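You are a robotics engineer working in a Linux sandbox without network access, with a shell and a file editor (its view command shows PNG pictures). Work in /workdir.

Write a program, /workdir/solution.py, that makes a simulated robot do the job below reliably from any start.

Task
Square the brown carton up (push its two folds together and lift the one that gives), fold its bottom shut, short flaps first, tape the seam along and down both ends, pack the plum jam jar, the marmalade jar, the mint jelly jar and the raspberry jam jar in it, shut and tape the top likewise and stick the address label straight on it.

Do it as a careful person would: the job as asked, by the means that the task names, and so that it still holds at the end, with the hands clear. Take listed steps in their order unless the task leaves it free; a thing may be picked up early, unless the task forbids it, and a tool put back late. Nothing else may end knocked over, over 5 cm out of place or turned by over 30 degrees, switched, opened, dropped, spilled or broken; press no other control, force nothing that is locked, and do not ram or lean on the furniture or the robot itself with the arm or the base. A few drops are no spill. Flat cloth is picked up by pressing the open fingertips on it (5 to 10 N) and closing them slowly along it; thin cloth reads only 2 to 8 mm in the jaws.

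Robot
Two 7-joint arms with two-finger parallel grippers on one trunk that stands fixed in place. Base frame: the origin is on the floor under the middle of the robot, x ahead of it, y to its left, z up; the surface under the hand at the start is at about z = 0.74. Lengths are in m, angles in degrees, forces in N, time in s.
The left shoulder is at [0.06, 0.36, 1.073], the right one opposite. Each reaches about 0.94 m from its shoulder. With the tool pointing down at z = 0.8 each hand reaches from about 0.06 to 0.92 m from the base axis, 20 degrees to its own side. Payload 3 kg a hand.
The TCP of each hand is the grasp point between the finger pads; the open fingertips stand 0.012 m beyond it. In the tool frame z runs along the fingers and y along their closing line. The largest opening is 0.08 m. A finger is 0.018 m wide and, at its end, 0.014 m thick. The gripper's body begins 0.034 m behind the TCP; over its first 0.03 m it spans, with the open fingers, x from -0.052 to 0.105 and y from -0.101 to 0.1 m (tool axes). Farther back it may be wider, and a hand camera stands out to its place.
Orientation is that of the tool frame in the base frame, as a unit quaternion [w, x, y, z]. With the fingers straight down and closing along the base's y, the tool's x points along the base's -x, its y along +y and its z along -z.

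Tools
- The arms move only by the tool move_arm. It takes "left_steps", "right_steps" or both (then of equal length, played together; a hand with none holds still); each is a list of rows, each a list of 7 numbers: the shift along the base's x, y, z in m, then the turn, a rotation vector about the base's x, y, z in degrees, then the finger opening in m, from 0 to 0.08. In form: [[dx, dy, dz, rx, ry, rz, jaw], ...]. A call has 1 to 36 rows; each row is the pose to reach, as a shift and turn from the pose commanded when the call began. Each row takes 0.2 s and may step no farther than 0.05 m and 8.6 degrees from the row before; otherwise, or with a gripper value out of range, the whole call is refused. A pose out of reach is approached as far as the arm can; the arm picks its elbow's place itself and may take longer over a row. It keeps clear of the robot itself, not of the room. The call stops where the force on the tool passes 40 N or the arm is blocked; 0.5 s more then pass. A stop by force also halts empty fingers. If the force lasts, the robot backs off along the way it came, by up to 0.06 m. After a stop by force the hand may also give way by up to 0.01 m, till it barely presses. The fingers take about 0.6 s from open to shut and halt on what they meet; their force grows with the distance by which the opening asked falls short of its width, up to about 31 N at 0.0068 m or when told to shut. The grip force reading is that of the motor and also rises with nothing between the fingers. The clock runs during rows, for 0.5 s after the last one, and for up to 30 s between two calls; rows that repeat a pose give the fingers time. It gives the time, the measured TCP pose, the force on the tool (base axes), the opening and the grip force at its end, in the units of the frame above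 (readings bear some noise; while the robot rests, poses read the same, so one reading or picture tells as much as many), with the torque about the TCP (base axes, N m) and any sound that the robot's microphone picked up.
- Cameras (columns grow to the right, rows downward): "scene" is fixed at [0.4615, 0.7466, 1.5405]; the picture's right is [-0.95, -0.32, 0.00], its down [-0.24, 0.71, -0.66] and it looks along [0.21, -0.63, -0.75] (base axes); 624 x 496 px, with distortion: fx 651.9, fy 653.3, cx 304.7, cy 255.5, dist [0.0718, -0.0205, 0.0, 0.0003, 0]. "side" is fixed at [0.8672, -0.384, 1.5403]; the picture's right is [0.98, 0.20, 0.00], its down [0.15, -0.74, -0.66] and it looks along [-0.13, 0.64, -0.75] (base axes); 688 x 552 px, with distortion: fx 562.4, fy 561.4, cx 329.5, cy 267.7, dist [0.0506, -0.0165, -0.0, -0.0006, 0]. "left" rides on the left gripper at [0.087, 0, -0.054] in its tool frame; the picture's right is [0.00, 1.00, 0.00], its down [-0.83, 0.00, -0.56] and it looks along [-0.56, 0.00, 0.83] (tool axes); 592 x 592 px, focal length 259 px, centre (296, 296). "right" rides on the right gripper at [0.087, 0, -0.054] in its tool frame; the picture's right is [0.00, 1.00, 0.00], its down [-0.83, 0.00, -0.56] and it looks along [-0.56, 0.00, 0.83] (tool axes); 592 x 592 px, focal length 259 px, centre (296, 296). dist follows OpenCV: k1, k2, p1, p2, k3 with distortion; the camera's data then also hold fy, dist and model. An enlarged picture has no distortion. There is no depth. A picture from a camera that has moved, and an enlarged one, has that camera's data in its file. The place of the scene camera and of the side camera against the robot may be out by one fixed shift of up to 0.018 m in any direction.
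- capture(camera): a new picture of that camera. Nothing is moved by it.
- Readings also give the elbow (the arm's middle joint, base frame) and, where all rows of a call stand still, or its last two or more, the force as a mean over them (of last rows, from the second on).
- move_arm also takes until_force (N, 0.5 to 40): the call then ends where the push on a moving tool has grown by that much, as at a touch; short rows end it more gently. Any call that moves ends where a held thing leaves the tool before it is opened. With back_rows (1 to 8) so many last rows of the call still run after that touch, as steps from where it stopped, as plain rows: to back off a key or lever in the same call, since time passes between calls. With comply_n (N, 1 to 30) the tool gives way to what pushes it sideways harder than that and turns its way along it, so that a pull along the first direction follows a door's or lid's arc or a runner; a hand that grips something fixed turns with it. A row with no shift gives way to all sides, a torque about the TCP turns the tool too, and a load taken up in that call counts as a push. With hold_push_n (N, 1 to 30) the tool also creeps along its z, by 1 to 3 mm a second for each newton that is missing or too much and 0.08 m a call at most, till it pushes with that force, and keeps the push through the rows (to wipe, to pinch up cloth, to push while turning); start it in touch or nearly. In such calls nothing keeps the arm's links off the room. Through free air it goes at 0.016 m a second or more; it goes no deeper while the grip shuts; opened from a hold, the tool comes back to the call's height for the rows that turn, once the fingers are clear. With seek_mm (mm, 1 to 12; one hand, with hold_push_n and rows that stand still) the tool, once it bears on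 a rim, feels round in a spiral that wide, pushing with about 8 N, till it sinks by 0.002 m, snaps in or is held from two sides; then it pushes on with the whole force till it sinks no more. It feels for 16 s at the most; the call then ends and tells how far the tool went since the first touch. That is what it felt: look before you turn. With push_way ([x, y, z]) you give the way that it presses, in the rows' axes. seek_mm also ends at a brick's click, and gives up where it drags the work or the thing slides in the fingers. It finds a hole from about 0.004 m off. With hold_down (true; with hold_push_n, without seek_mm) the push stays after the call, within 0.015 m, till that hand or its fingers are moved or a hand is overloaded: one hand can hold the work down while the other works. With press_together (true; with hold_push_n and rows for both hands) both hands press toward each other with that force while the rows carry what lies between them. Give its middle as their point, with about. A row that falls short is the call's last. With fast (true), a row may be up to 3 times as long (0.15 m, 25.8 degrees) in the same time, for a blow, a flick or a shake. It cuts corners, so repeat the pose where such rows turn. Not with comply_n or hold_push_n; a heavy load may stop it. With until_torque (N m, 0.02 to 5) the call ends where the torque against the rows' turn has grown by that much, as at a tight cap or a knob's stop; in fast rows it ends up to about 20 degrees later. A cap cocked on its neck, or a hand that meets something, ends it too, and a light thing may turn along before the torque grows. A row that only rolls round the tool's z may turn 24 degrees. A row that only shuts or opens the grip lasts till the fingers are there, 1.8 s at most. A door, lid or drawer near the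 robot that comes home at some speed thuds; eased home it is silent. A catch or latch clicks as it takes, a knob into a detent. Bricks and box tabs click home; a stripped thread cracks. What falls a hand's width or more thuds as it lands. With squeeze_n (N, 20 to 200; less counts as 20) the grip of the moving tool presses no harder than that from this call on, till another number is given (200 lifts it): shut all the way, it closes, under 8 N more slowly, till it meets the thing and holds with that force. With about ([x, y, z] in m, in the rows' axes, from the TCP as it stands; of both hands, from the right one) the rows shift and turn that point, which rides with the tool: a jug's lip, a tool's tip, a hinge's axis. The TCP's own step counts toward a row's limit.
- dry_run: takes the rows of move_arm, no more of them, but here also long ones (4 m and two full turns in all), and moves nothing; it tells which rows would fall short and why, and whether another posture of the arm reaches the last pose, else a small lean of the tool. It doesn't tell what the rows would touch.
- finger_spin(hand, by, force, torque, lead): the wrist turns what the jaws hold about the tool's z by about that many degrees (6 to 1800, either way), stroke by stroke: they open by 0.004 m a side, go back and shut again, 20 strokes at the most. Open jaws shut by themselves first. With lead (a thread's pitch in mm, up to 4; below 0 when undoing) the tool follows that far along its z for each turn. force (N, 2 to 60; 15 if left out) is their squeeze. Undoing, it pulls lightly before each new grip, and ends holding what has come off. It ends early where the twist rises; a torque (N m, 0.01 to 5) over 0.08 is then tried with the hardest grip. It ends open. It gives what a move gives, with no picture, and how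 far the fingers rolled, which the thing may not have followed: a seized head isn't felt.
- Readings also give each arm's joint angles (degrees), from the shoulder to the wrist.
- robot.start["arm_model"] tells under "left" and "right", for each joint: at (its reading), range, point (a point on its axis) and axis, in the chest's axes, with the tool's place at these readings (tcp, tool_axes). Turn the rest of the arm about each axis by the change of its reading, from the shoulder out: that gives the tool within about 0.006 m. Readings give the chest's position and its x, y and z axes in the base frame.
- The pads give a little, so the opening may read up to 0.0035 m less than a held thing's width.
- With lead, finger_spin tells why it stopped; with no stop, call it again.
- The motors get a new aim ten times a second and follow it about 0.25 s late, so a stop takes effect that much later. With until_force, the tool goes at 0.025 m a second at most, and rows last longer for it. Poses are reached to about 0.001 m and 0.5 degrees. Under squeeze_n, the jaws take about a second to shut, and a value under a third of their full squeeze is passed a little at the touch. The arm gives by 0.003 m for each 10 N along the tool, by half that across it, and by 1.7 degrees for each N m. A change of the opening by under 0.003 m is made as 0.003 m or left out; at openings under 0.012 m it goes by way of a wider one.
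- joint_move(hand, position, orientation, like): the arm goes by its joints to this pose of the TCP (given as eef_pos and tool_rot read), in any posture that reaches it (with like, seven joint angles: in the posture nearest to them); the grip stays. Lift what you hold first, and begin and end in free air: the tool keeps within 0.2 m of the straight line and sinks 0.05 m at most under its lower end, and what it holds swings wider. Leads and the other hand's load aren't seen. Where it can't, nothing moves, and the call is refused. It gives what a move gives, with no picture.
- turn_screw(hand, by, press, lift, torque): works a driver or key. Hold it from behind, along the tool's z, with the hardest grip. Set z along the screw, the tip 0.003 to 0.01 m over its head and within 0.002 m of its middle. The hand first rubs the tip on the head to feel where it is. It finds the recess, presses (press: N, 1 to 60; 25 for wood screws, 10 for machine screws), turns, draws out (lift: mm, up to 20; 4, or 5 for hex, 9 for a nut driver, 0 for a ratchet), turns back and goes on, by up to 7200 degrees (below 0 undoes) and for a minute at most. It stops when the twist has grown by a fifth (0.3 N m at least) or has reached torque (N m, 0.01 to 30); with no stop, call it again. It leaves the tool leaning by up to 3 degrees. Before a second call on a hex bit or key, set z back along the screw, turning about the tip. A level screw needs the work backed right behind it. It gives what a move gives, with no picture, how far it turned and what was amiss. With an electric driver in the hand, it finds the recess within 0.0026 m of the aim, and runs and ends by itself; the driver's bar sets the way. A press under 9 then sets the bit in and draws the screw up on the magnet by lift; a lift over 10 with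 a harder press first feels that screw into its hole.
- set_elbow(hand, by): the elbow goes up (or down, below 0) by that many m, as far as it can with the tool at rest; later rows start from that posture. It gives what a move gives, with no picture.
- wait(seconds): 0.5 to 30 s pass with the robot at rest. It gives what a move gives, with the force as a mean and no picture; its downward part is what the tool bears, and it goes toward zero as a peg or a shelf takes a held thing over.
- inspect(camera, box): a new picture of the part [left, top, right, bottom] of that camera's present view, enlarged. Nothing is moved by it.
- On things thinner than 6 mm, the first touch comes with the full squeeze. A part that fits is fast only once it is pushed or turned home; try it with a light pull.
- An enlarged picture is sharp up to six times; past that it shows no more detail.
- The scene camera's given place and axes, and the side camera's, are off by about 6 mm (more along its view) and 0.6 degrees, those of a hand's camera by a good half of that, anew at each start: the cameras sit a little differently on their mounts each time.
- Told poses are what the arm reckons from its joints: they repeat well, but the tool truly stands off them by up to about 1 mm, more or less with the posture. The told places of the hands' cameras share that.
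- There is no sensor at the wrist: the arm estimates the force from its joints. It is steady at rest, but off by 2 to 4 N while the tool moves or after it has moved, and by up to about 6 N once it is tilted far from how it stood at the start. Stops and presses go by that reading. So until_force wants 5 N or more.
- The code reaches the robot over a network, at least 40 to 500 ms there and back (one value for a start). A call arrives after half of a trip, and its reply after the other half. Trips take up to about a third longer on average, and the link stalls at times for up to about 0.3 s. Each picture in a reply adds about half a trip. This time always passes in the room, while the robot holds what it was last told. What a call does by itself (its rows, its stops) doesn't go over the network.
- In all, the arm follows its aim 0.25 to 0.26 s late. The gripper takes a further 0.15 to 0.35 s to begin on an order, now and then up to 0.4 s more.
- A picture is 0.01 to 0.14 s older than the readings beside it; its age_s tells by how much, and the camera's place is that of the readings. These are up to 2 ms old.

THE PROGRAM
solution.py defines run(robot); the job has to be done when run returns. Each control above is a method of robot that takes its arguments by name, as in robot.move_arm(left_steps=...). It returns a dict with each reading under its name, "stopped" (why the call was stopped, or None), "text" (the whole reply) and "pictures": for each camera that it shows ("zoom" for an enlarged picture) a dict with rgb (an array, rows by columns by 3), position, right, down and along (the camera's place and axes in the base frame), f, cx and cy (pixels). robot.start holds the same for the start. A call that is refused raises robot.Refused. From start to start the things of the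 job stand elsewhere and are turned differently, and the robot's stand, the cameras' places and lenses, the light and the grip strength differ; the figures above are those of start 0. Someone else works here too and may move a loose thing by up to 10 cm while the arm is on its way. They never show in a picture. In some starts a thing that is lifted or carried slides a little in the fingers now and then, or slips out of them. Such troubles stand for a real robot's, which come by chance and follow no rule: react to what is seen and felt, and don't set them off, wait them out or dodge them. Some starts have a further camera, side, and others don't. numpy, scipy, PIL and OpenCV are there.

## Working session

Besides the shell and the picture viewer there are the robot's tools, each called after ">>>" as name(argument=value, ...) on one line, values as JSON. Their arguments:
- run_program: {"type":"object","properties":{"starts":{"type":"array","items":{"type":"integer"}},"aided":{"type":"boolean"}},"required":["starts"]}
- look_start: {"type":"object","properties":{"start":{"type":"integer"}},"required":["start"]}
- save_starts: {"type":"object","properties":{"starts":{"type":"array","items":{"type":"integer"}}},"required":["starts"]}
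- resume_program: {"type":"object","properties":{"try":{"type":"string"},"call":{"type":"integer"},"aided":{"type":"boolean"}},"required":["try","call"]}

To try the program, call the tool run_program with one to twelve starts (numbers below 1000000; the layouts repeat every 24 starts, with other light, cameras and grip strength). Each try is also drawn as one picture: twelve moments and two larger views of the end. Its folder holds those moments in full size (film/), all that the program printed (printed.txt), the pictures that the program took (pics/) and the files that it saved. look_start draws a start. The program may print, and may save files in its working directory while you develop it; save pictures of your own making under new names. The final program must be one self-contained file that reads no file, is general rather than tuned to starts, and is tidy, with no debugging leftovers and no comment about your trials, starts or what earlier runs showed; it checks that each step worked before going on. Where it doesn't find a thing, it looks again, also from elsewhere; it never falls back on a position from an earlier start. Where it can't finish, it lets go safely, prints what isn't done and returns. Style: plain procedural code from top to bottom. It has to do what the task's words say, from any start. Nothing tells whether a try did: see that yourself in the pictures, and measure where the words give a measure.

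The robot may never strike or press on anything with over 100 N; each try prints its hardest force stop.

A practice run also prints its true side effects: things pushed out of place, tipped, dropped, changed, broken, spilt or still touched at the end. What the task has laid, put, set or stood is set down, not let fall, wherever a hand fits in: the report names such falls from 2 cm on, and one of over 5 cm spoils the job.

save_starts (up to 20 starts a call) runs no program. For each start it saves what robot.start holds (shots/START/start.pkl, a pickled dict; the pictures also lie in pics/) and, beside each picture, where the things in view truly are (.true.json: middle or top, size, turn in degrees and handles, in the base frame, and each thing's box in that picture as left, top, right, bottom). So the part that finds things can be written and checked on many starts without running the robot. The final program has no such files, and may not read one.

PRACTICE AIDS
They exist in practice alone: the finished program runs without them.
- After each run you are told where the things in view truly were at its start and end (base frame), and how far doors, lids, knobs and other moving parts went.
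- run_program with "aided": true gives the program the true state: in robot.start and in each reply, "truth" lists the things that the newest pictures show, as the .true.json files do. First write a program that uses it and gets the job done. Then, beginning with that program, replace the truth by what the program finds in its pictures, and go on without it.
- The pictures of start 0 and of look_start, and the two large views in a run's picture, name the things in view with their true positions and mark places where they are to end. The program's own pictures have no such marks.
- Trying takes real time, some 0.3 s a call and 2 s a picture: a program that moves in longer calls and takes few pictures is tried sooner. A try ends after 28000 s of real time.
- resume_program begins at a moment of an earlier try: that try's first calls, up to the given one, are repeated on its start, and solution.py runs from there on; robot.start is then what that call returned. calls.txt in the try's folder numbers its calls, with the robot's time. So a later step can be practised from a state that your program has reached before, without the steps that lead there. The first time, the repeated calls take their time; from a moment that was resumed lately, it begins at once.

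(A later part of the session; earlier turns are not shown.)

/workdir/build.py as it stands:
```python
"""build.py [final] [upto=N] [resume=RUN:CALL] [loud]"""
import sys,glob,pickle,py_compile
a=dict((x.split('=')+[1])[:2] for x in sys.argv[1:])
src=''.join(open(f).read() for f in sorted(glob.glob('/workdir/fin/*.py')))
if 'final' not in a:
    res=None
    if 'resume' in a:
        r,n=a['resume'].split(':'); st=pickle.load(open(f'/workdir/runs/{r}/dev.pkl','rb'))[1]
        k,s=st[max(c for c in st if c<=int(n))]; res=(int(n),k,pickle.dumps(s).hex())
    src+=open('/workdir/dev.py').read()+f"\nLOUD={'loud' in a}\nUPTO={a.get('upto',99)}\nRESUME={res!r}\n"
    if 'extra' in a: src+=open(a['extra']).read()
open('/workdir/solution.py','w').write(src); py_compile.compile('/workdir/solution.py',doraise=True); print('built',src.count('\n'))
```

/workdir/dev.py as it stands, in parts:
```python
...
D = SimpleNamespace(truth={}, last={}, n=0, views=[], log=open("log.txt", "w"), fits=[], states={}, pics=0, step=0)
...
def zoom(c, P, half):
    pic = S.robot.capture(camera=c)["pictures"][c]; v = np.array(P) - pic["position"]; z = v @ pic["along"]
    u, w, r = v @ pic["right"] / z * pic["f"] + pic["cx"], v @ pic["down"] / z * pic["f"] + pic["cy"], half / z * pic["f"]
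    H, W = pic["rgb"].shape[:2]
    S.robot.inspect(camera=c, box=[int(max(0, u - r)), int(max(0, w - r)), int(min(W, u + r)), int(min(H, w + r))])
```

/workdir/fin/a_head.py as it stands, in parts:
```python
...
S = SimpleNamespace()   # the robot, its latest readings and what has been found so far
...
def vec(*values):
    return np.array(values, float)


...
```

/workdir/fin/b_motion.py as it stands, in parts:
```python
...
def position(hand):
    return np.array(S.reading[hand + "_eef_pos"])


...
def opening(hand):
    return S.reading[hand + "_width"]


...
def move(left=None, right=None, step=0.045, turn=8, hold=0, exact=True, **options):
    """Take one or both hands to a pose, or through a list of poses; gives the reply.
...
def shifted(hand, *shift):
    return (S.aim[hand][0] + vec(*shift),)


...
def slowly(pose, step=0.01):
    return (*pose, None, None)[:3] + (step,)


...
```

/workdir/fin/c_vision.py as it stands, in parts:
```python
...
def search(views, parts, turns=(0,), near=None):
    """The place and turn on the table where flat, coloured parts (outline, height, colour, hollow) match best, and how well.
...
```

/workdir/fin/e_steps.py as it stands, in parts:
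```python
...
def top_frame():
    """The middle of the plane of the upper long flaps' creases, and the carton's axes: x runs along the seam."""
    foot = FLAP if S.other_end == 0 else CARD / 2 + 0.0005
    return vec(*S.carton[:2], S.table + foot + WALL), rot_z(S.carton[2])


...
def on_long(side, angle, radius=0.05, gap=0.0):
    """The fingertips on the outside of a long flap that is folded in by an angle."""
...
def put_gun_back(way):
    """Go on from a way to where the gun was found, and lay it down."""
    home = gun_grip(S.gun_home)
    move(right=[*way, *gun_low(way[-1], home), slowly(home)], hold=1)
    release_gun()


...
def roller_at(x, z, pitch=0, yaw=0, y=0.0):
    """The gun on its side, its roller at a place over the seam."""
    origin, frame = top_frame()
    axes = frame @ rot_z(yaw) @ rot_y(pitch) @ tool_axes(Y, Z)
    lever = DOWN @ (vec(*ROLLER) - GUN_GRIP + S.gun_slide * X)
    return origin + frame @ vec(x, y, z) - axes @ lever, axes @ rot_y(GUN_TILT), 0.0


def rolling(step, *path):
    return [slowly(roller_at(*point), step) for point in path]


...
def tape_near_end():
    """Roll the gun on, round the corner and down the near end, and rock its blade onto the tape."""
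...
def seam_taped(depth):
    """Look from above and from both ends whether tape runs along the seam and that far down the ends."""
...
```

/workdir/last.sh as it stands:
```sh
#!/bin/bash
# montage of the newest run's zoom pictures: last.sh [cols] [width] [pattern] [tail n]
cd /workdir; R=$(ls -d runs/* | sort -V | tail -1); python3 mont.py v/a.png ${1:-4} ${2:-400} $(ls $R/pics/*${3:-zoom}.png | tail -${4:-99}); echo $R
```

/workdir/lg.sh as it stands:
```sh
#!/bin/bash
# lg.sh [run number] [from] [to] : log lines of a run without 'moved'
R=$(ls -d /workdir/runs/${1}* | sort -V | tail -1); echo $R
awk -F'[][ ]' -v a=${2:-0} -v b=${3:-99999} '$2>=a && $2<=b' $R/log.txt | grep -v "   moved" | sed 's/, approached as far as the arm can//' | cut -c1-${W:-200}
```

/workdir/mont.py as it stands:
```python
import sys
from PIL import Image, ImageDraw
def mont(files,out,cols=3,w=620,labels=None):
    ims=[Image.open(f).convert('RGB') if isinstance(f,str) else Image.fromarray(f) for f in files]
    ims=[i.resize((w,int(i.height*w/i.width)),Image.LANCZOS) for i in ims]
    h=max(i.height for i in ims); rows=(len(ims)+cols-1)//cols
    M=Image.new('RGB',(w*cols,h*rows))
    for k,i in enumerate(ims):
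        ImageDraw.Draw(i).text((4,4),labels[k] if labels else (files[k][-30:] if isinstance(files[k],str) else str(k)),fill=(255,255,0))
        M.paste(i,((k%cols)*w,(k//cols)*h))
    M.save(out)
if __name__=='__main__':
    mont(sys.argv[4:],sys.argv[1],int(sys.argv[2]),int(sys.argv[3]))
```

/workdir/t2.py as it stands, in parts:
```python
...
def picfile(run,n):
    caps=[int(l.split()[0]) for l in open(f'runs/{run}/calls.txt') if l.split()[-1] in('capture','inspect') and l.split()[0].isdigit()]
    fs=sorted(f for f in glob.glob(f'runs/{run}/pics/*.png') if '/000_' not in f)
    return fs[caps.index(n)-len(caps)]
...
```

```bash
cd /workdir; for r in 1 7 5; do W=190 ./lg.sh 075_start$r 100 175 | grep "FIT\|tape_far\|GUN\|lay_tape:109[48]\|grip_gun\|=====" | head -22; done
```

```text
[105 229s] FIT standing [0.641 0.045] [ -9.  87.  61.  61. -51. -51.] 0.96 T[0.656 0.116 0.859] y171.0 t90 in[0.644, 0.045, 0.901] bbf=-52 btf=0 bw=93 fbf=-52 ftf=1 lbf=66 lw=87 rbf=66 rw=87
[120 270s] FIT standing [0.643 0.051] [-9. 87. 80. 83. 54. 54.] 0.93 T[0.657 0.121 0.859] y171.0 t90 in[0.645, 0.05, 0.901] bbf=53 btf=0 bw=93 fbf=52 ftf=1 lbf=89 lw=87 rbf=89 rw=87
[120 270s] ===== taping the bottom
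[125 280s] lay_tape:1094 l[0.589 0.06  0.923] F[-2  0 15] w0.0298
[127 286s] GUN [ 0.811 -0.2   10.376] [33.3  9.5] 10.0
[128 286s] grip_gun:999 r[ 0.745 -0.239  0.769] F[ 0 -1  0] w0.0496
[129 288s] grip_gun:1000 r[ 0.744 -0.24   0.769] F[ 2 -1  2] w0.0220 g28
[130 290s] tape_far_end:1065 r[0.81  0.021 0.959] F[-1 -2 -5] w0.0220 g28
[132 296s] tape_far_end:1068 r[0.783 0.027 1.113] F[-1 -1 -6] w0.0220 g28 heard: rip
[134 300s] tape_far_end:1072 r[0.771 0.029 1.101] F[-2 -1  0] w0.0220 g28 heard: rip
[136 305s] lay_tape:1098 l[0.651 0.104 0.924] F[-4 -1 13] w0.0601
[148 340s] FIT standing [0.648 0.053] [-6. 87. 82. 83. 89. 87.] 0.86 T[0.659 0.124 0.859] y174.0 t90 in[0.651, 0.052, 0.901] bbf=90 btf=1 bw=93 fbf=90 ftf=1 lbf=90 lw=87 rbf=90 rw=87
[157 360s] GUN [ 0.815 -0.199 10.424] [32.8 10. ] 10.0
[157 360s] ===== turning the carton over
[170 393s] FIT on end [0.644 0.04 ] [-7. 93. -0. -1.  1.  1.] 0.91 T[0.652 0.11  0.844] y-97.0 t93 in[0.685, 0.034, 0.84] bbf=90 btf=0 bw=93 fbf=90 ftf=0 rbf=90 rtf=0 rw=87
[103 247s] FIT standing [0.642 0.044] [-10.  87.  62.  61. -51. -52.] 0.98 T[0.659 0.114 0.859] y169.0 t90 in[0.645, 0.044, 0.901] bbf=-52 btf=0 bw=93 fbf=-51 ftf=1 lbf=66 lw=87 rbf=65 rw=87
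[118 290s] FIT standing [0.643 0.049] [-10.  87.  77.  77.  53.  54.] 0.93 T[0.66  0.12  0.859] y169.0 t90 in[0.646, 0.049, 0.901] bbf=52 btf=0 bw=93 fbf=52 ftf=1 lbf=89 lw=87 rbf=89 rw=87
[118 290s] ===== taping the bottom
[123 301s] lay_tape:1094 l[0.589 0.059 0.923] F[-1  2 17] w0.0287
[125 307s] GUN [ 0.829 -0.294 27.428] [31.1 10.2] 27.0
[126 307s] grip_gun:999 r[ 0.777 -0.352  0.77 ] F[ 0 -2  0] w0.0500
[127 310s] grip_gun:1000 r[ 0.777 -0.352  0.769] F[ 0 -1  0] w0.0220 g22
[128 312s] tape_far_end:1065 r[0.808 0.019 0.96 ] F[ 1  0 -4] w0.0220 g22
[130 318s] tape_far_end:1068 r[0.781 0.024 1.112] F[ 1  1 -5] w0.0220 g22
[144 365s] FIT standing [0.627 0.054] [-8. 88. 77. 85. 54. 54.] 0.95 T[0.641 0.125 0.859] y172.0 t90 in[0.63, 0.054, 0.901] bbf=53 btf=0 bw=92 fbf=53 ftf=1 lbf=89 lw=88 rbf=89 rw=88
[148 369s] FIT standing [0.627 0.054] [-8. 87. 78. 79. 54. 54.] 0.94 T[0.641 0.125 0.859] y172.0 t90 in[0.63, 0.054, 0.901] bbf=53 btf=0 bw=92 fbf=53 ftf=1 lbf=89 lw=88 rbf=89 rw=88
[153 380s] lay_tape:1094 l[0.573 0.062 0.923] F[ 2  2 17] w0.0291
[156 388s] GUN [ 0.83  -0.294 27.883] [31.4 10. ] 28.0
[157 388s] grip_gun:999 r[ 0.779 -0.352  0.769] F[-2  0  1] w0.0500
[158 391s] grip_gun:1000 r[ 0.779 -0.352  0.769] F[-2  0  1] w0.0220 g22
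[159 393s] tape_far_end:1065 r[0.795 0.029 0.96 ] F[ 1  1 -4] w0.0220 g22
[161 400s] tape_far_end:1068 r[0.766 0.034 1.113] F[ 0  0 -4] w0.0220 g22
[174 445s] FIT standing [0.61  0.061] [-3. 88. 83. 76. 54. 54.] 0.96 T[0.617 0.132 0.859] y177.0 t90 in[0.613, 0.061, 0.901] bbf=53 btf=1 bw=92 fbf=53 ftf=1 lbf=88 lw=88 rbf=88 rw=88
[107 236s] FIT standing [0.644 0.037] [-10.  87.  61.  61. -51. -51.] 0.95 T[0.659 0.108 0.859] y170.0 t90 in[0.647, 0.037, 0.901] bbf=-51 btf=0 bw=93 fbf=-51 ftf=1 lbf=66 lw=87 rbf=65 rw=87
[122 276s] FIT standing [0.645 0.043] [-10.  88.  84.  78.  52.  54.] 0.9 T[0.661 0.113 0.859] y170.0 t90 in[0.649, 0.042, 0.901] bbf=53 btf=0 bw=93 fbf=52 ftf=1 lbf=89 lw=87 rbf=89 rw=87
[122 276s] ===== taping the bottom
[127 286s] lay_tape:1094 l[0.592 0.052 0.923] F[-1  0 15] w0.0288
[129 292s] GUN [ 0.891 -0.249  4.424] [31.4  8.9] 5.0
[130 292s] grip_gun:999 r[ 0.822 -0.282  0.77 ] F[2 0 1] w0.0497
[131 295s] grip_gun:1000 r[ 0.821 -0.283  0.77 ] F[3 2 3] w0.0221 g26
[132 297s] tape_far_end:1065 r[0.813 0.012 0.96 ] F[ 1  0 -5] w0.0221 g25
[134 303s] tape_far_end:1068 r[0.785 0.018 1.112] F[-2 -1 -6] w0.0221 g25
[148 350s] FIT standing [0.63  0.047] [-8. 88. 83. 79. 54. 54.] 0.9 T[0.643 0.118 0.859] y172.0 t90 in[0.633, 0.047, 0.901] bbf=53 btf=1 bw=92 fbf=53 ftf=1 lbf=89 lw=88 rbf=89 rw=88
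[152 353s] FIT standing [0.63  0.047] [-8. 88. 83. 77. 54. 54.] 0.9 T[0.643 0.118 0.859] y172.0 t90 in[0.633, 0.047, 0.901] bbf=53 btf=1 bw=92 fbf=53 ftf=1 lbf=89 lw=88 rbf=89 rw=88
[157 362s] lay_tape:1094 l[0.577 0.054 0.923] F[ 1  1 16] w0.0290
[160 370s] GUN [ 0.893 -0.251  4.253] [31.5 10.2] 4.0
[161 370s] grip_gun:999 r[ 0.822 -0.283  0.769] F[ 1  2 -1] w0.0499
[162 372s] grip_gun:1000 r[ 0.822 -0.283  0.769] F[0 1 0] w0.0221 g26
[163 374s] tape_far_end:1065 r[0.797 0.022 0.959] F[ 2 -4 -6] w0.0221 g27
[165 380s] tape_far_end:1068 r[0.769 0.027 1.112] F[ 0 -1 -6] w0.0221 g26 heard: rip, rip
[167 384s] tape_far_end:1072 r[0.759 0.028 1.103] F[ 2 -2  5] w0.0221 g26
[169 388s] lay_tape:1098 l[0.638 0.101 0.924] F[-4  0 14] w0.0598
```

```bash
cd /workdir; sed -i 's|R=$(ls -d /workdir/runs/${1}\* \| sort -V \| tail -1)|R=/workdir/runs/$1; [ -d $R ] \|\| R=$(ls -d /workdir/runs/${1}* \| sort -V \| tail -1)|' lg.sh; for r in 1 7 5 15; do echo == $r; grep "moved red\|tape_far_end\|moved brown carton\|lay_gun" runs/075_start$r/log.txt | awk -F'[][ ]' '$2>110' | head -12 | cut -c1-170; done
```

```text
== 1
[142 338s]    moved red tape gun [0.743, -0.256, 0.769] 13.0 -> [0.828, 0.025, 0.919] 79.0 91
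[142 338s] tape_far_end:1065 r[0.81  0.027 0.96 ] F[-3  2 -4] w0.0221 g21
[144 344s]    moved red tape gun [0.828, 0.026, 0.919] 92.0 -> [0.801, 0.03, 1.071] 103.0 90
[144 344s] tape_far_end:1068 r[0.784 0.032 1.113] F[-1  2 -2] w0.0221 g21
[146 349s]    moved red tape gun [0.801, 0.03, 1.071] 100.0 -> [0.816, 0.028, 1.091] 101.0 90
[146 349s] lay_gun_aside:1037 r[0.798 0.03  1.133] F[-3  1 -3] w0.0221 g21
[147 351s]    moved red tape gun [0.816, 0.028, 1.091] 101.0 -> [0.743, -0.256, 1.16] 14.0 1
[147 351s] lay_gun_aside:1039 r[ 0.707 -0.283  1.162] F[ 1 -1 -5] w0.0221 g21
[148 357s]    moved red tape gun [0.743, -0.256, 1.16] 14.0 -> [0.744, -0.256, 0.769] 14.0 0
[148 357s] lay_gun_aside:1040 r[ 0.707 -0.283  0.77 ] F[ 2 -1 -4] w0.0221 g21
[149 374s] lay_gun_aside:1043 r[ 0.707 -0.283  0.77 ] F[ 1 -1 -3] w0.0221 g21
[152 380s]    moved brown carton [0.66, 0.126, 0.859] 171.0 -> [0.642, 0.13, 0.859] 172.0 90
== 7
[128 312s]    moved red tape gun [0.806, -0.317, 0.769] 27.0 -> [0.825, 0.017, 0.919] 101.0 91
[128 312s] tape_far_end:1065 r[0.808 0.019 0.96 ] F[ 1  0 -4] w0.0220 g22
[130 318s]    moved red tape gun [0.826, 0.016, 0.918] 98.0 -> [0.798, 0.021, 1.07] 104.0 90
[130 318s] tape_far_end:1068 r[0.781 0.024 1.112] F[ 1  1 -5] w0.0220 g22
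[132 323s]    moved red tape gun [0.799, 0.02, 1.071] 103.0 -> [0.811, 0.018, 1.09] 105.0 90
[132 323s] lay_gun_aside:1037 r[0.794 0.02  1.133] F[ 1  0 -3] w0.0220 g22
[133 324s]    moved red tape gun [0.811, 0.018, 1.09] 105.0 -> [0.806, -0.316, 1.16] 27.0 1
[133 324s] lay_gun_aside:1039 r[ 0.776 -0.351  1.161] F[-1  1 -4] w0.0220 g22
[134 331s]    moved red tape gun [0.806, -0.316, 1.16] 27.0 -> [0.807, -0.317, 0.769] 27.0 0
[134 331s] lay_gun_aside:1040 r[ 0.777 -0.352  0.77 ] F[ 0  0 -2] w0.0220 g22
[135 347s] lay_gun_aside:1043 r[ 0.776 -0.353  0.77 ] F[-1  0 -3] w0.0220 g22
[138 353s]    moved brown carton [0.66, 0.12, 0.859] 170.0 -> [0.641, 0.125, 0.859] 172.0 90
== 5
[132 297s]    moved red tape gun [0.861, -0.262, 0.769] 4.0 -> [0.83, 0.011, 0.92] 104.0 90
[132 297s] tape_far_end:1065 r[0.813 0.012 0.96 ] F[ 1  0 -5] w0.0221 g25
[134 303s]    moved red tape gun [0.83, 0.012, 0.92] 101.0 -> [0.802, 0.017, 1.072] 73.0 90
[134 303s] tape_far_end:1068 r[0.785 0.018 1.112] F[-2 -1 -6] w0.0221 g25
[136 308s]    moved red tape gun [0.802, 0.017, 1.072] 74.0 -> [0.817, 0.013, 1.093] 71.0 90
[136 308s] lay_gun_aside:1037 r[0.8   0.014 1.133] F[-2 -2 -6] w0.0221 g25
[137 310s]    moved red tape gun [0.817, 0.013, 1.093] 71.0 -> [0.861, -0.262, 1.16] 4.0 1
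[137 310s] lay_gun_aside:1039 r[ 0.822 -0.282  1.162] F[ 1  0 -4] w0.0221 g26
[138 315s]    moved red tape gun [0.861, -0.262, 1.16] 4.0 -> [0.862, -0.262, 0.769] 4.0 0
[138 315s] lay_gun_aside:1040 r[ 0.822 -0.283  0.77 ] F[ 0  0 -3] w0.0221 g26
[139 332s] lay_gun_aside:1043 r[ 0.822 -0.284  0.77 ] F[ 0  1 -2] w0.0221 g26
[142 337s]    moved brown carton [0.661, 0.113, 0.859] 170.0 -> [0.643, 0.118, 0.859] 172.0 90
== 15
[130 290s]    moved red tape gun [0.78, -0.216, 0.769] 10.0 -> [0.827, 0.019, 0.92] 126.0 90
[130 290s] tape_far_end:1065 r[0.81  0.021 0.959] F[-1 -2 -5] w0.0220 g28
[132 296s]    moved red tape gun [0.827, 0.021, 0.921] 127.0 -> [0.8, 0.025, 1.073] 39.0 90
[132 296s] tape_far_end:1068 r[0.783 0.027 1.113] F[-1 -1 -6] w0.0220 g28 heard: rip
[134 300s]    moved red tape gun [0.8, 0.025, 1.073] 45.0 -> [0.788, 0.027, 1.062] 114.0 90
[134 300s] tape_far_end:1072 r[0.771 0.029 1.101] F[-2 -1  0] w0.0220 g28 heard: rip
[135 302s]    moved red tape gun [0.788, 0.027, 1.062] 114.0 -> [0.695, 0.042, 1.062] 118.0 90
[137 310s]    moved red tape gun [0.694, 0.042, 1.062] 168.0 -> [0.457, 0.08, 0.988] -12.0 90
[138 318s]    moved red tape gun [0.457, 0.08, 0.988] -12.0 -> [0.459, 0.08, 0.967] -12.0 90
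[139 319s]    moved red tape gun [0.459, 0.08, 0.967] -12.0 -> [0.486, 0.071, 0.984] -11.0 89
[141 323s]    moved red tape gun [0.485, 0.067, 0.984] -8.0 -> [0.784, -0.215, 0.769] 10.0 0
[162 372s]    moved brown carton [0.659, 0.124, 0.859] 174.0 -> [0.652, 0.112, 0.844] -92.0 91
```

```bash
cd /workdir; cat > t4.py <<'E'
from t2 import *
import re
ims=[]
for run in ('075_start7','075_start1','075_start15'):
    log=open(f'runs/{run}/log.txt').read()
    n=int(re.search(r'\[(\d+) \d+s\] tape_far_end:1065',log).group(1))
    for c in (n+1,n+3): ims.append(Image.open(picfile(run,c)).convert('RGB').crop((100,0,492,420)))
W=Image.new('RGB',(392*3,840))
for i,m in enumerate(ims): W.paste(m,(392*(i//2),420*(i%2)))
W.save('v/a.png')
E
python3 t4.py
```

```text
(no output)
```

View /workdir/v/a.png

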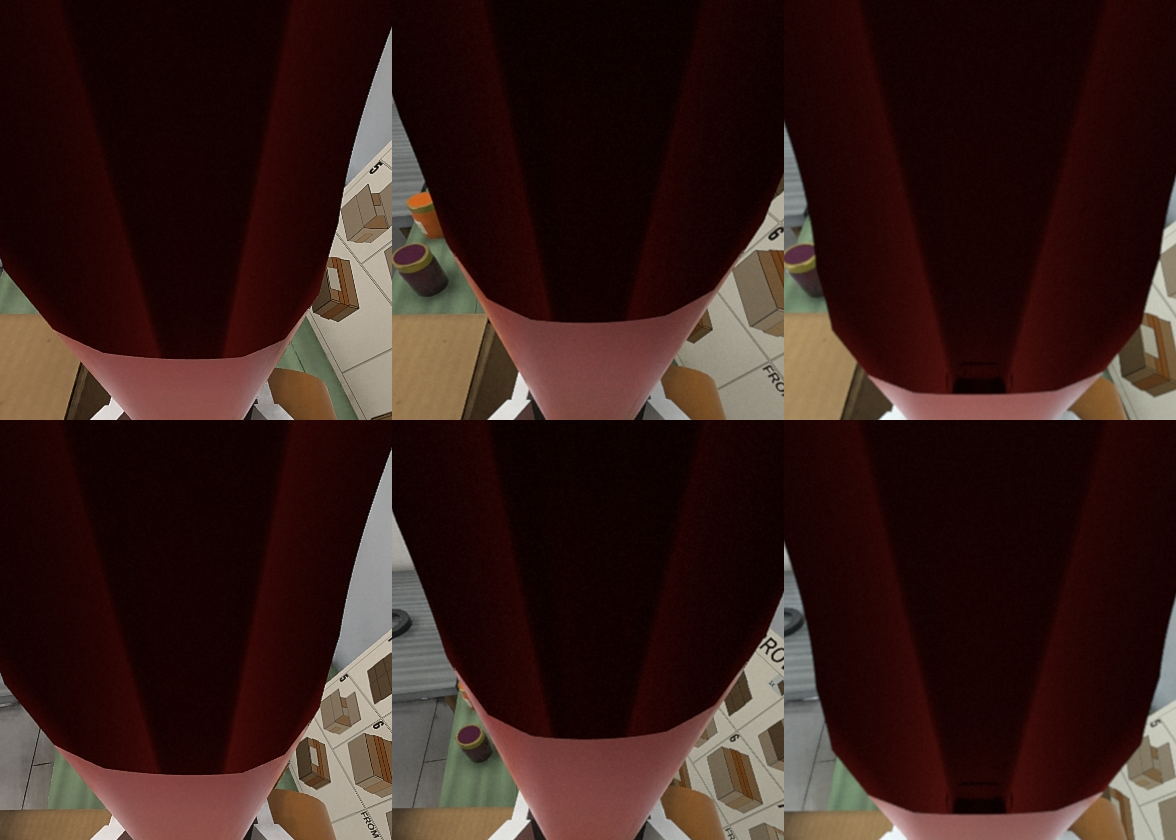

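```bash
cd /workdir; cat > x1.py <<'E'
def experiment():
    move(right=roller_at(0.135, -0.055), hold=3); f0 = np.array(S.reading["right_force"])
    for x in (0.123, 0.115, 0.111, 0.107, 0.101, 0.095, 0.085):
        move(right=roller_at(x, -0.055), step=0.004, hold=4)
        t = D.last.get("red tape gun")
        print(x, (np.array(S.reading["right_force"]) - f0).round(1), np.round(S.reading["right_torque"], 2), position("right") - S.aim["right"][0], opening("right"), t and t["centre"], np.round(S.reading["left_force"], 1), "rip" in S.reading["text"])
    zoom("side", top_frame()[0] + vec(0.1, 0, -0.02), 0.12)
    for z in (-0.04, -0.025, -0.01):
        move(right=roller_at(0.09, z), step=0.008, hold=3)
        print(z, (np.array(S.reading["right_force"]) - f0).round(1), opening("right"), "rip" in S.reading["text"])
    zoom("side", top_frame()[0] + vec(0.1, 0, -0.02), 0.12)
E
python3 - <<'E'
import json,glob
print(sorted(glob.glob('/workdir/runs/075_start7/pics/000*png')))
E
sed -i 's/zoom("side", top_frame()\[0\] + vec(0.1, 0, -0.02), 0.12)/zoom("scene", top_frame()[0] + vec(0.1, 0, -0.02), 0.12)/' x1.py
python3 build.py resume=075_start7:129 extra=x1.py
```

```text
['/workdir/runs/075_start7/pics/000_left.png', '/workdir/runs/075_start7/pics/000_right.png', '/workdir/runs/075_start7/pics/000_scene.png', '/workdir/runs/075_start7/pics/000_side.png']
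built 1554
```

>>> resume_program(try="075_start7", call=129, aided=true)

```text
start 7: the program ran to its end; ended at 341 s after 15 calls; force stops 0; side effects: jp carton back bottom is still touched; jp carton front bottom is still touched; jp gun is still touched; picture: runs/076_start7/film.png
truly, at the start (base frame, m): brown carton middle [0.725, 0.113, 0.742], turned -90.0 degrees; plum jam jar middle [0.61, 0.32, 0.773], turned -90.0 degrees; brown carton inside top [0.683, 0.112, 0.813], turned -90.0 degrees; marmalade jar middle [0.62, 0.425, 0.773], turned -95.0 degrees; mint jelly jar middle [0.726, 0.309, 0.773], turned -54.0 degrees; raspberry jam jar middle [0.731, 0.436, 0.773], turned -84.0 degrees; address label middle [0.837, 0.304, 0.815], turned -85.0 degrees; brown carton back bottom flap middle [0.643, -0.028, 0.751], turned to 0.0 degrees (shut 90.0, open 0.0); brown carton back wall middle [0.726, -0.027, 0.751], turned to 178.0 degrees (shut 90.0, open 0.0); brown carton right bottom flap middle [0.647, -0.058, 0.744], turned to -0.0 degrees (shut 90.0, open 0.0); brown carton right wall middle [0.727, -0.058, 0.744], turned to 2.0 degrees (shut 90.0, open 0.0); brown carton front bottom flap middle [0.641, 0.112, 0.742], turned to 0.0 degrees (shut 90.0, open 0.0); brown carton left bottom flap middle [0.645, 0.142, 0.748], turned to 0.0 degrees (shut 90.0, open 0.0); brown carton back top flap middle [0.81, -0.027, 0.751], turned to 0.0 degrees (shut 90.0, open 0.0); brown carton left wall middle [0.725, 0.143, 0.748], turned to 2.0 degrees (shut 90.0, open 0.0); brown carton right top flap middle [0.807, -0.057, 0.744], turned to -0.0 degrees (shut 90.0, open 0.0)
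truly, at the end (base frame, m): brown carton middle [0.66, 0.119, 0.859], turned 170.0 degrees; plum jam jar middle [0.61, 0.32, 0.773], turned -90.0 degrees; brown carton inside top [0.647, 0.049, 0.901], turned 170.0 degrees; marmalade jar middle [0.62, 0.425, 0.773], turned -95.0 degrees; mint jelly jar middle [0.726, 0.309, 0.773], turned -54.0 degrees; raspberry jam jar middle [0.731, 0.436, 0.773], turned -84.0 degrees; address label middle [0.837, 0.304, 0.815], turned -85.0 degrees; brown carton right bottom flap middle [0.578, 0.06, 0.903], turned to 90.0 degrees (shut 90.0, open 0.0); brown carton back bottom flap middle [0.634, 0.015, 0.907], turned to 90.3 degrees (shut 90.0, open 0.0); brown carton front bottom flap middle [0.653, 0.084, 0.907], turned to 90.3 degrees (shut 90.0, open 0.0); red tape gun middle [0.788, 0.022, 1.036], turned -18.0 degrees; brown carton right wall middle [0.543, 0.068, 0.859], turned to 87.3 degrees (shut 90.0, open 0.0); brown carton back wall middle [0.627, -0.02, 0.859], turned to 92.7 degrees (shut 90.0, open 0.0); brown carton left bottom flap middle [0.709, 0.039, 0.903], turned to 90.0 degrees (shut 90.0, open 0.0); brown carton right top flap middle [0.544, 0.068, 0.779], turned to -0.0 degrees (shut 90.0, open 0.0); brown carton left wall middle [0.744, 0.031, 0.859], turned to 87.3 degrees (shut 90.0, open 0.0)
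truly, parts that move: brown carton back bottom flap turns from 90 (shut) to 0 (open) degrees: 0 at the start, -89.9 to 90.3 on the way, 90.3 at the end; brown carton back wall turns from 90 (shut) to 0 (open) degrees: 178 at the start, 46.3 to 178 on the way, 92.7 at the end; brown carton right bottom flap turns from 90 (shut) to 0 (open) degrees: -0 at the start, -0.1 to 110.8 on the way, 90 at the end; brown carton right wall turns from 90 (shut) to 0 (open) degrees: 2 at the start, 2 to 133.7 on the way, 87.3 at the end; brown carton front bottom flap turns from 90 (shut) to 0 (open) degrees: 0 at the start, -88.7 to 90.3 on the way, 90.3 at the end; brown carton left bottom flap turns from 90 (shut) to 0 (open) degrees: 0 at the start, 0 to 112.2 on the way, 90 at the end; brown carton back top flap turns from 90 (shut) to 0 (open) degrees: 0 at the start, -1.4 to 1.8 on the way, 0.2 at the end; brown carton left wall turns from 90 (shut) to 0 (open) degrees: 2 at the start, 2 to 133.7 on the way, 87.3 at the end
0.123 [-0.1  0.2  0.6] [-0.09 -0.47  0.21] [-0.    -0.001 -0.   ] 0.022 [0.814, 0.018, 0.99] [ 1.   3.2 17.4] False
0.115 [ 1.  -1.  -0.2] [ 0.1  -0.65  0.17] [ 0.001 -0.001 -0.   ] 0.022 [0.807, 0.019, 0.99] [ 1.   3.1 17.6] False
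0.111 [ 2.1 -1.1 -0.6] [ 0.1  -1.38  0.08] [ 0.001 -0.001 -0.   ] 0.0221 [0.805, 0.019, 0.99] [ 0.7  3.1 17.8] False
0.107 [ 3.8 -0.9 -0.3] [ 0.02 -1.21  0.1 ] [ 0.002 -0.002  0.001] 0.0223 [0.802, 0.019, 0.991] [ 0.6  3.1 17.7] False
0.101 [ 4.3 -0.6  0. ] [ 0.08 -1.3   0.12] [ 0.002 -0.002  0.   ] 0.0228 [0.798, 0.019, 0.991] [ 0.7  3.1 17.6] False
0.095 [ 4.3 -0.8 -0.7] [ 0.09 -1.32  0.12] [ 0.002 -0.002  0.001] 0.0234 [0.793, 0.02, 0.992] [ 0.6  3.1 17.7] False
0.085 [ 4.1 -1.   1.1] [ 0.03 -1.39  0.15] [ 0.002 -0.002  0.   ] 0.0245 [0.785, 0.022, 0.992] [ 1.   2.9 17.2] False
-0.04 [ 2.1 -1.5 -0.4] 0.0245 False
-0.025 [ 3.3 -1.3 -0.3] 0.0245 False
-0.01 [2.4 0.  0.6] 0.0245 False
[144 340s] END
```

```bash
cd /workdir; ls runs/076_start7/pics | tail; ./last.sh 2 700
```

```text
162_right.json
162_right.png
171_scene.json
171_scene.png
172_zoom.json
172_zoom.png
176_scene.json
176_scene.png
177_zoom.json
177_zoom.png
runs/076_start7
```

View /workdir/v/a.png

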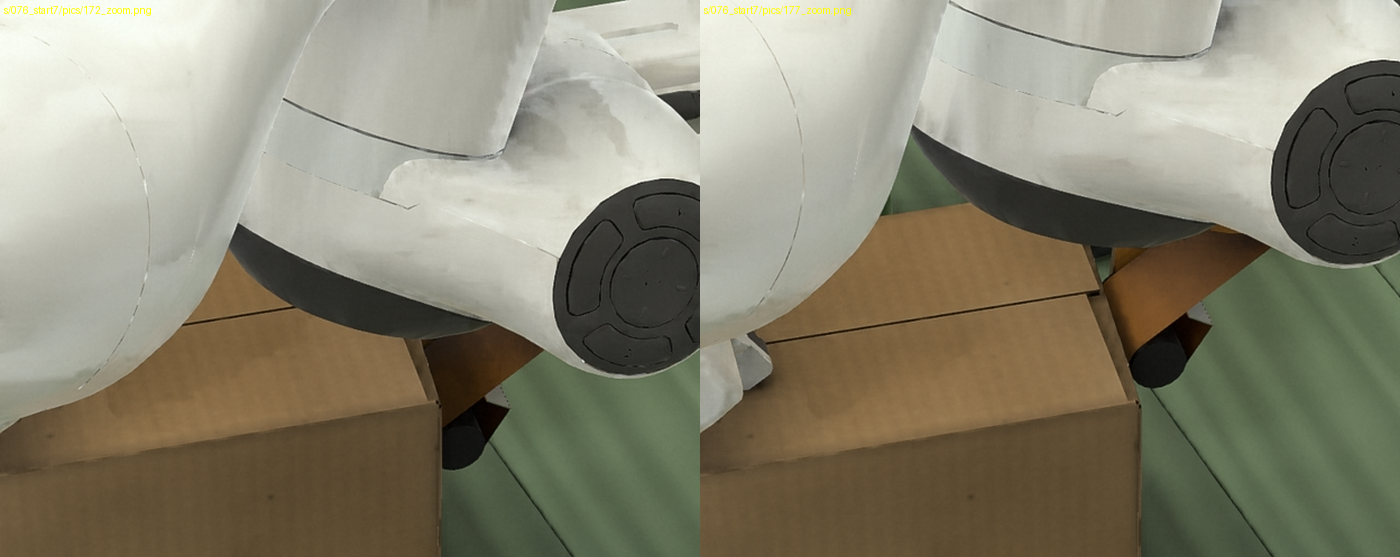

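```bash
cd /workdir; cat > x1.py <<'E'
def experiment():
    P = -18
    move(right=roller_at(0.135, -0.055, P), hold=3); f0 = np.array(S.reading["right_force"])
    def say(x):
        t = D.last.get("red tape gun")
        print(x, (np.array(S.reading["right_force"]) - f0).round(1), opening("right"), t and t["centre"], np.round(S.reading["left_force"], 1), S.reading["text"].count("rip"))
    for x in (0.115, 0.111, 0.107):
        move(right=roller_at(x, -0.055, P), step=0.004, hold=3); say(x)
    zoom("scene", top_frame()[0] + vec(0.1, 0, -0.02), 0.12)
    for z in (-0.04, -0.025, -0.01):
        move(right=roller_at(0.107, z, P), step=0.008, hold=2); say(z)
    move(right=roller_at(0.107, 0.026, P), step=0.008, hold=2); say(0.026)
    move(right=roller_at(0.107, 0.026, 0), hold=2); say("up")
    move(right=rolling(0.007, (0.096, 0.026), (0.096, 0.012)), hold=1); say("top")
    move(right=rolling(0.01, (0.088, 0.0075), (0.0, 0.0075))); say("mid")
    move([shifted("left", -0.01, 0, 0.06), shifted("left", -0.01, 0.12, 0.06), on_long(1, 90, 0.03, 0.03), slowly(on_long(1, 90, 0.03, -0.007))])
    tape_near_end(); say("near")
    put_gun_back(rolling(0.015, (-0.135, -0.054, -41)) + [roller_at(-0.135, -0.04, -41, y=-0.16)])
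    S.carton[4:8] = 90
    print(seam_taped(0.06))
E
python3 build.py resume=075_start7:129 extra=x1.py
```

```text
built 1563
```

>>> resume_program(try="075_start7", call=129, aided=true)

```text
start 7: the program ran to its end; ended at 387 s after 29 calls; force stops 0; side effects: none; picture: runs/077_start7/film.png
truly, at the start (base frame, m): brown carton middle [0.725, 0.113, 0.742], turned -90.0 degrees; plum jam jar middle [0.61, 0.32, 0.773], turned -90.0 degrees; brown carton inside top [0.683, 0.112, 0.813], turned -90.0 degrees; marmalade jar middle [0.62, 0.425, 0.773], turned -95.0 degrees; mint jelly jar middle [0.726, 0.309, 0.773], turned -54.0 degrees; raspberry jam jar middle [0.731, 0.436, 0.773], turned -84.0 degrees; address label middle [0.837, 0.304, 0.815], turned -85.0 degrees; brown carton back bottom flap middle [0.643, -0.028, 0.751], turned to 0.0 degrees (shut 90.0, open 0.0); brown carton back wall middle [0.726, -0.027, 0.751], turned to 178.0 degrees (shut 90.0, open 0.0); brown carton right bottom flap middle [0.647, -0.058, 0.744], turned to -0.0 degrees (shut 90.0, open 0.0); brown carton right wall middle [0.727, -0.058, 0.744], turned to 2.0 degrees (shut 90.0, open 0.0); brown carton front bottom flap middle [0.641, 0.112, 0.742], turned to 0.0 degrees (shut 90.0, open 0.0); brown carton left bottom flap middle [0.645, 0.142, 0.748], turned to 0.0 degrees (shut 90.0, open 0.0); brown carton back top flap middle [0.81, -0.027, 0.751], turned to 0.0 degrees (shut 90.0, open 0.0); brown carton left wall middle [0.725, 0.143, 0.748], turned to 2.0 degrees (shut 90.0, open 0.0); brown carton right top flap middle [0.807, -0.057, 0.744], turned to -0.0 degrees (shut 90.0, open 0.0)
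truly, at the end (base frame, m): brown carton middle [0.662, 0.12, 0.859], turned 171.0 degrees; plum jam jar middle [0.61, 0.32, 0.773], turned -90.0 degrees; brown carton inside top [0.651, 0.049, 0.901], turned 171.0 degrees; marmalade jar middle [0.62, 0.425, 0.773], turned -95.0 degrees; mint jelly jar middle [0.726, 0.309, 0.773], turned -54.0 degrees; raspberry jam jar middle [0.731, 0.436, 0.773], turned -84.0 degrees; address label middle [0.837, 0.304, 0.815], turned -85.0 degrees; brown carton right bottom flap middle [0.582, 0.058, 0.903], turned to 90.0 degrees (shut 90.0, open 0.0); brown carton right wall middle [0.547, 0.065, 0.859], turned to 87.3 degrees (shut 90.0, open 0.0); brown carton back bottom flap middle [0.639, 0.015, 0.907], turned to 90.3 degrees (shut 90.0, open 0.0); brown carton front bottom flap middle [0.656, 0.085, 0.907], turned to 90.3 degrees (shut 90.0, open 0.0); brown carton back wall middle [0.633, -0.021, 0.859], turned to 92.7 degrees (shut 90.0, open 0.0); brown carton right top flap middle [0.547, 0.066, 0.779], turned to -0.0 degrees (shut 90.0, open 0.0); brown carton left bottom flap middle [0.713, 0.041, 0.903], turned to 90.0 degrees (shut 90.0, open 0.0); brown carton back top flap middle [0.634, -0.02, 0.775], turned to 1.4 degrees (shut 90.0, open 0.0); brown carton front top flap middle [0.661, 0.12, 0.775], turned to 1.0 degrees (shut 90.0, open 0.0)
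truly, parts that move: brown carton back bottom flap turns from 90 (shut) to 0 (open) degrees: 0 at the start, 0 to 90.4 on the way, 90.3 at the end; brown carton back wall turns from 90 (shut) to 0 (open) degrees: 178 at the start, 92.7 to 178 on the way, 92.7 at the end; brown carton right bottom flap turns from 90 (shut) to 0 (open) degrees: -0 at the start, -0 to 90 on the way, 90 at the end; brown carton right wall turns from 90 (shut) to 0 (open) degrees: 2 at the start, 2 to 87.3 on the way, 87.3 at the end; brown carton front bottom flap turns from 90 (shut) to 0 (open) degrees: 0 at the start, 0 to 90.4 on the way, 90.3 at the end; brown carton left bottom flap turns from 90 (shut) to 0 (open) degrees: 0 at the start, 0 to 90 on the way, 90 at the end; brown carton back top flap turns from 90 (shut) to 0 (open) degrees: 0 at the start, 0 to 1.4 on the way, 1.4 at the end; brown carton left wall turns from 90 (shut) to 0 (open) degrees: 2 at the start, 2 to 87.3 on the way, 87.3 at the end
0.115 [ 3.8 -0.4 -0.6] 0.022 [0.765, 0.026, 1.0] [-0.5  2.4 18.2] 0
0.111 [ 5.9 -0.7 -1.2] 0.0223 [0.762, 0.026, 1.0] [-0.8  2.2 18.2] 0
0.107 [ 5.6 -0.6 -1.5] 0.0227 [0.759, 0.026, 1.001] [-1.2  2.4 18. ] 0
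-0.04 [ 2.2 -0.4 -0.2] 0.0227 [0.758, 0.027, 1.015] [-0.5  2.1 17.7] 0
-0.025 [ 1.   0.8 -1.2] 0.0224 [0.757, 0.028, 1.03] [-0.5  2.  17.8] 0
-0.01 [ 2.2 -0.4 -2.1] 0.0224 [0.756, 0.027, 1.044] [-0.5  2.2 17.7] 0
0.026 [-1.5  1.1 -0.9] 0.022 [0.755, 0.029, 1.079] [-0.2  2.  17.6] 0
up [-1.   0.1  0.3] 0.022 [0.799, 0.021, 1.07] [-0.1  2.  17.6] 0
top [-0.4  0.1 10.2] 0.022 [0.788, 0.023, 1.062] [ 0.2  2.  17.2] 1
mid [ 2.9  0.2 23.7] 0.0221 [0.693, 0.039, 1.062] [ 1.   1.9 16.5] 2
near [-7.8  2.4  2.9] 0.0244 [0.485, 0.068, 0.985] [ 5.7  1.3 10.6] 0
False
[158 386s] END
```

```bash
cd /workdir; W=200 ./lg.sh 077 140 200 | grep "TAPE\|near_end\|put_gun\|FIT"
```

```text
[144 345s] tape_near_end:1078 r[0.415 0.09  1.005] F[-2  1 -3] w0.0237 g22 heard: rip
[145 353s] tape_near_end:1078 r[0.417 0.09  0.984] F[-3  1 -3] w0.0239 g22
[146 355s] tape_near_end:1081 r[0.447 0.079 1.012] F[-8  2  1] w0.0242 g22
[147 357s] tape_near_end:1081 r[0.447 0.072 1.012] F[-7  2  0] w0.0244 g22
[148 359s] put_gun_back:1031 r[ 0.777 -0.352  0.77 ] F[ 0  0 -3] w0.0220 g22 heard: snap
[155 378s] FIT standing [0.647 0.05 ] [-8. 87. 83. 83. 83. 85.] 0.9 T[0.662 0.12  0.859] y171.0 t90 in[0.651, 0.049, 0.901] bbf=90 btf=1 bw=93 fbf=90 ftf=1 lbf=90 lw=87 rbf=90 rw=87
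[155 378s] TAPE True [0.43 0.43 0.47 0.47 0.46 0.4  0.35 0.35 0.37 0.39] slide 0.0
[158 386s] TAPE False [ 0.01  0.02 -0.  ] slide 0.0
```

```bash
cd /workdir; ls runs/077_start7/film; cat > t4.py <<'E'
from t2 import *
fs=sorted(glob.glob('runs/077_start7/film/*'))
print(fs)
z=sorted(glob.glob('runs/077_start7/pics/*zoom.png'))[-1:]
ims=[Image.open(f).convert('RGB').resize((640,510)) for f in z+fs[-7:-2]]
W=Image.new('RGB',(640*3,1020))
for i,m in enumerate(ims): W.paste(m,(640*(i%3),510*(i//3)))
W.save('v/a.png')
E
python3 t4.py
```

```text
00_318s.png
01_318s.png
02_326s.png
03_326s.png
04_345s.png
05_345s.png
06_366s.png
07_366s.png
08_386s.png
09_386s.png
10_387s.png
11_387s.png
['runs/077_start7/film/00_318s.png', 'runs/077_start7/film/01_318s.png', 'runs/077_start7/film/02_326s.png', 'runs/077_start7/film/03_326s.png', 'runs/077_start7/film/04_345s.png', 'runs/077_start7/film/05_345s.png', 'runs/077_start7/film/06_366s.png', 'runs/077_start7/film/07_366s.png', 'runs/077_start7/film/08_386s.png', 'runs/077_start7/film/09_386s.png', 'runs/077_start7/film/10_387s.png', 'runs/077_start7/film/11_387s.png']
```

View /workdir/v/a.png

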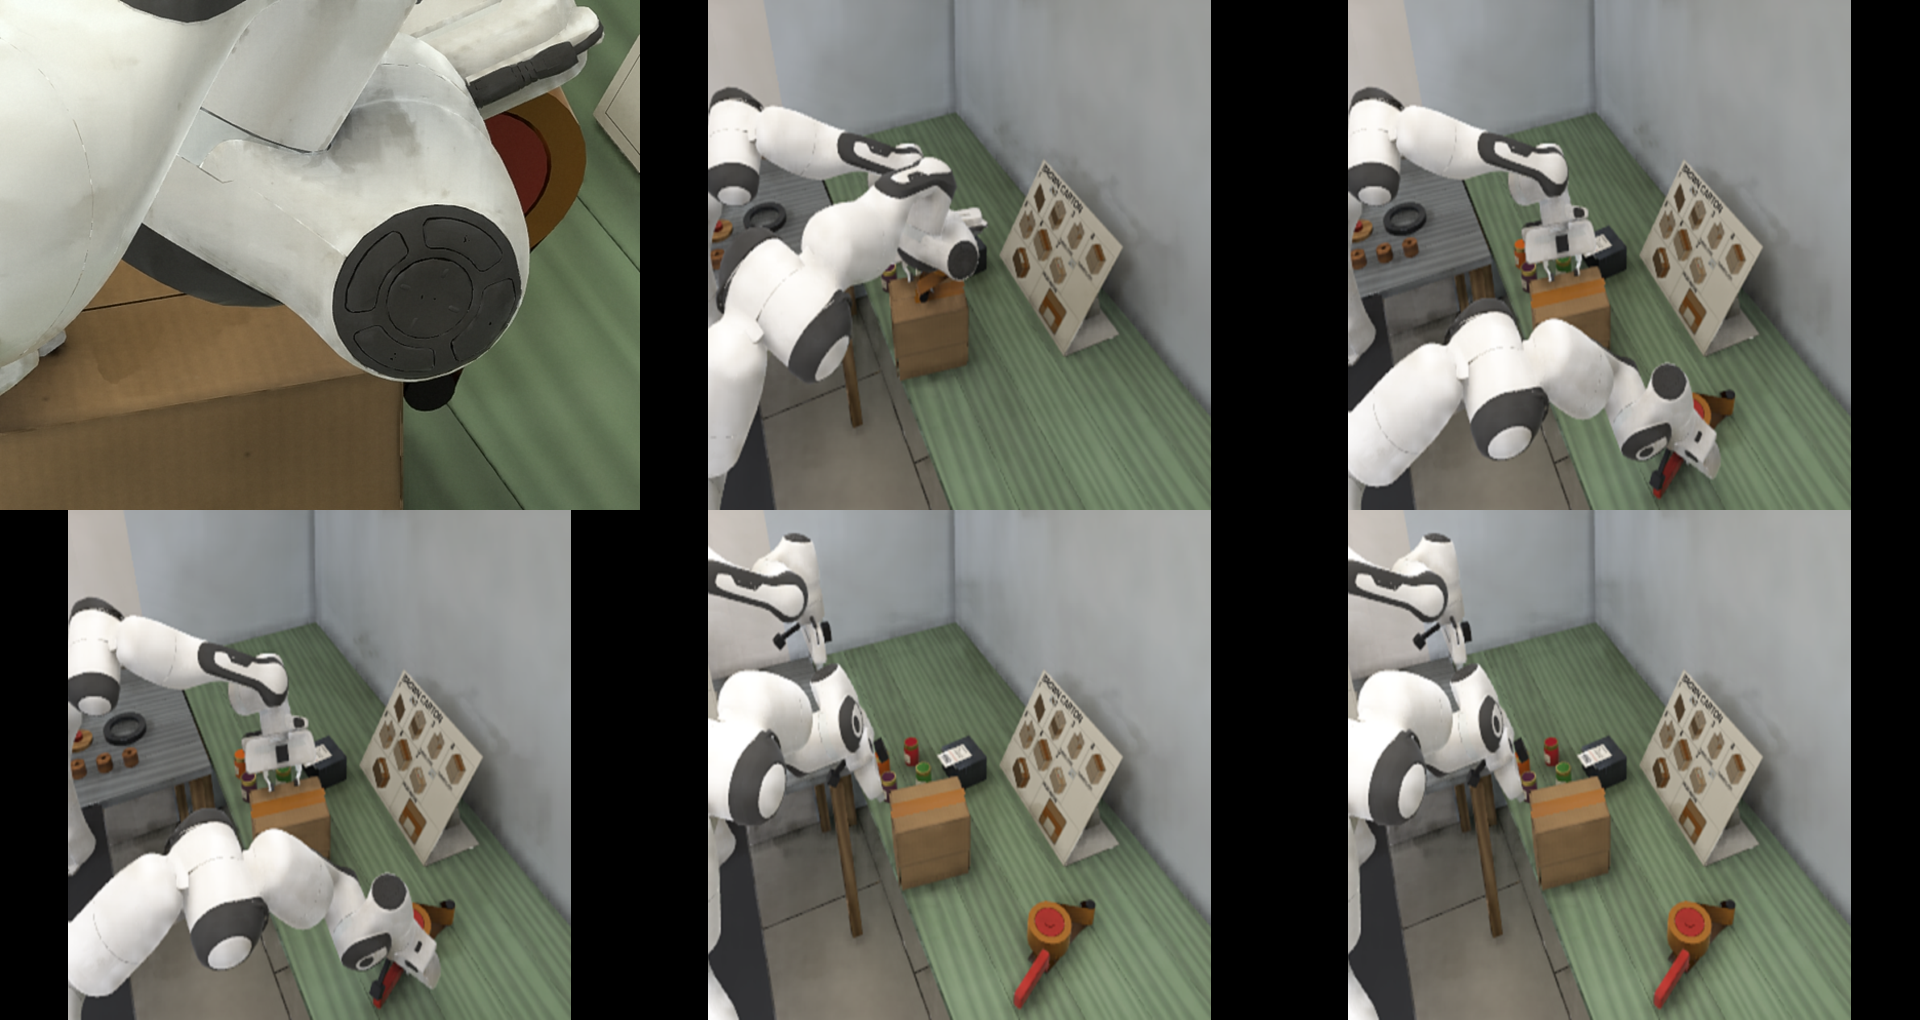

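```bash
cd /workdir; cat > x1.py <<'E'
def experiment():
    def attempt(name, P, x0, x1, step=0.008):
        move(right=roller_at(0.135, -0.055, P), step=0.02, hold=2); f0 = np.array(S.reading["right_force"])
        r = move(right=rolling(0.008, (x0, -0.055, P)) + rolling(step, (x1, -0.012, P)))
        print(name, P, (np.array(r["right_force"]) - f0).round(1), opening("right"), r["text"].count("rip"))
        if "rip" in r["text"]: return True
        move(right=roller_at(0.135, -0.012, P), step=0.02)
    for a in (("pry", 0, 0.110, 0.092), ("pry", -18, 0.110, 0.092), ("flat", -32, 0.108, 0.108), ("pry", -32, 0.110, 0.095), ("pry", -42, 0.110, 0.095), ("fast", 0, 0.108, 0.085, 0.025)):
        if attempt(*a): break
    zoom("side", top_frame()[0] + vec(0.1, 0, -0.02), 0.12)
    move(right=roller_at(0.135, 0.0, 0), step=0.02)
    zoom("side", top_frame()[0] + vec(0.1, 0, -0.02), 0.12)
E
python3 build.py resume=075_start7:129 extra=x1.py
```

```text
built 1555
```

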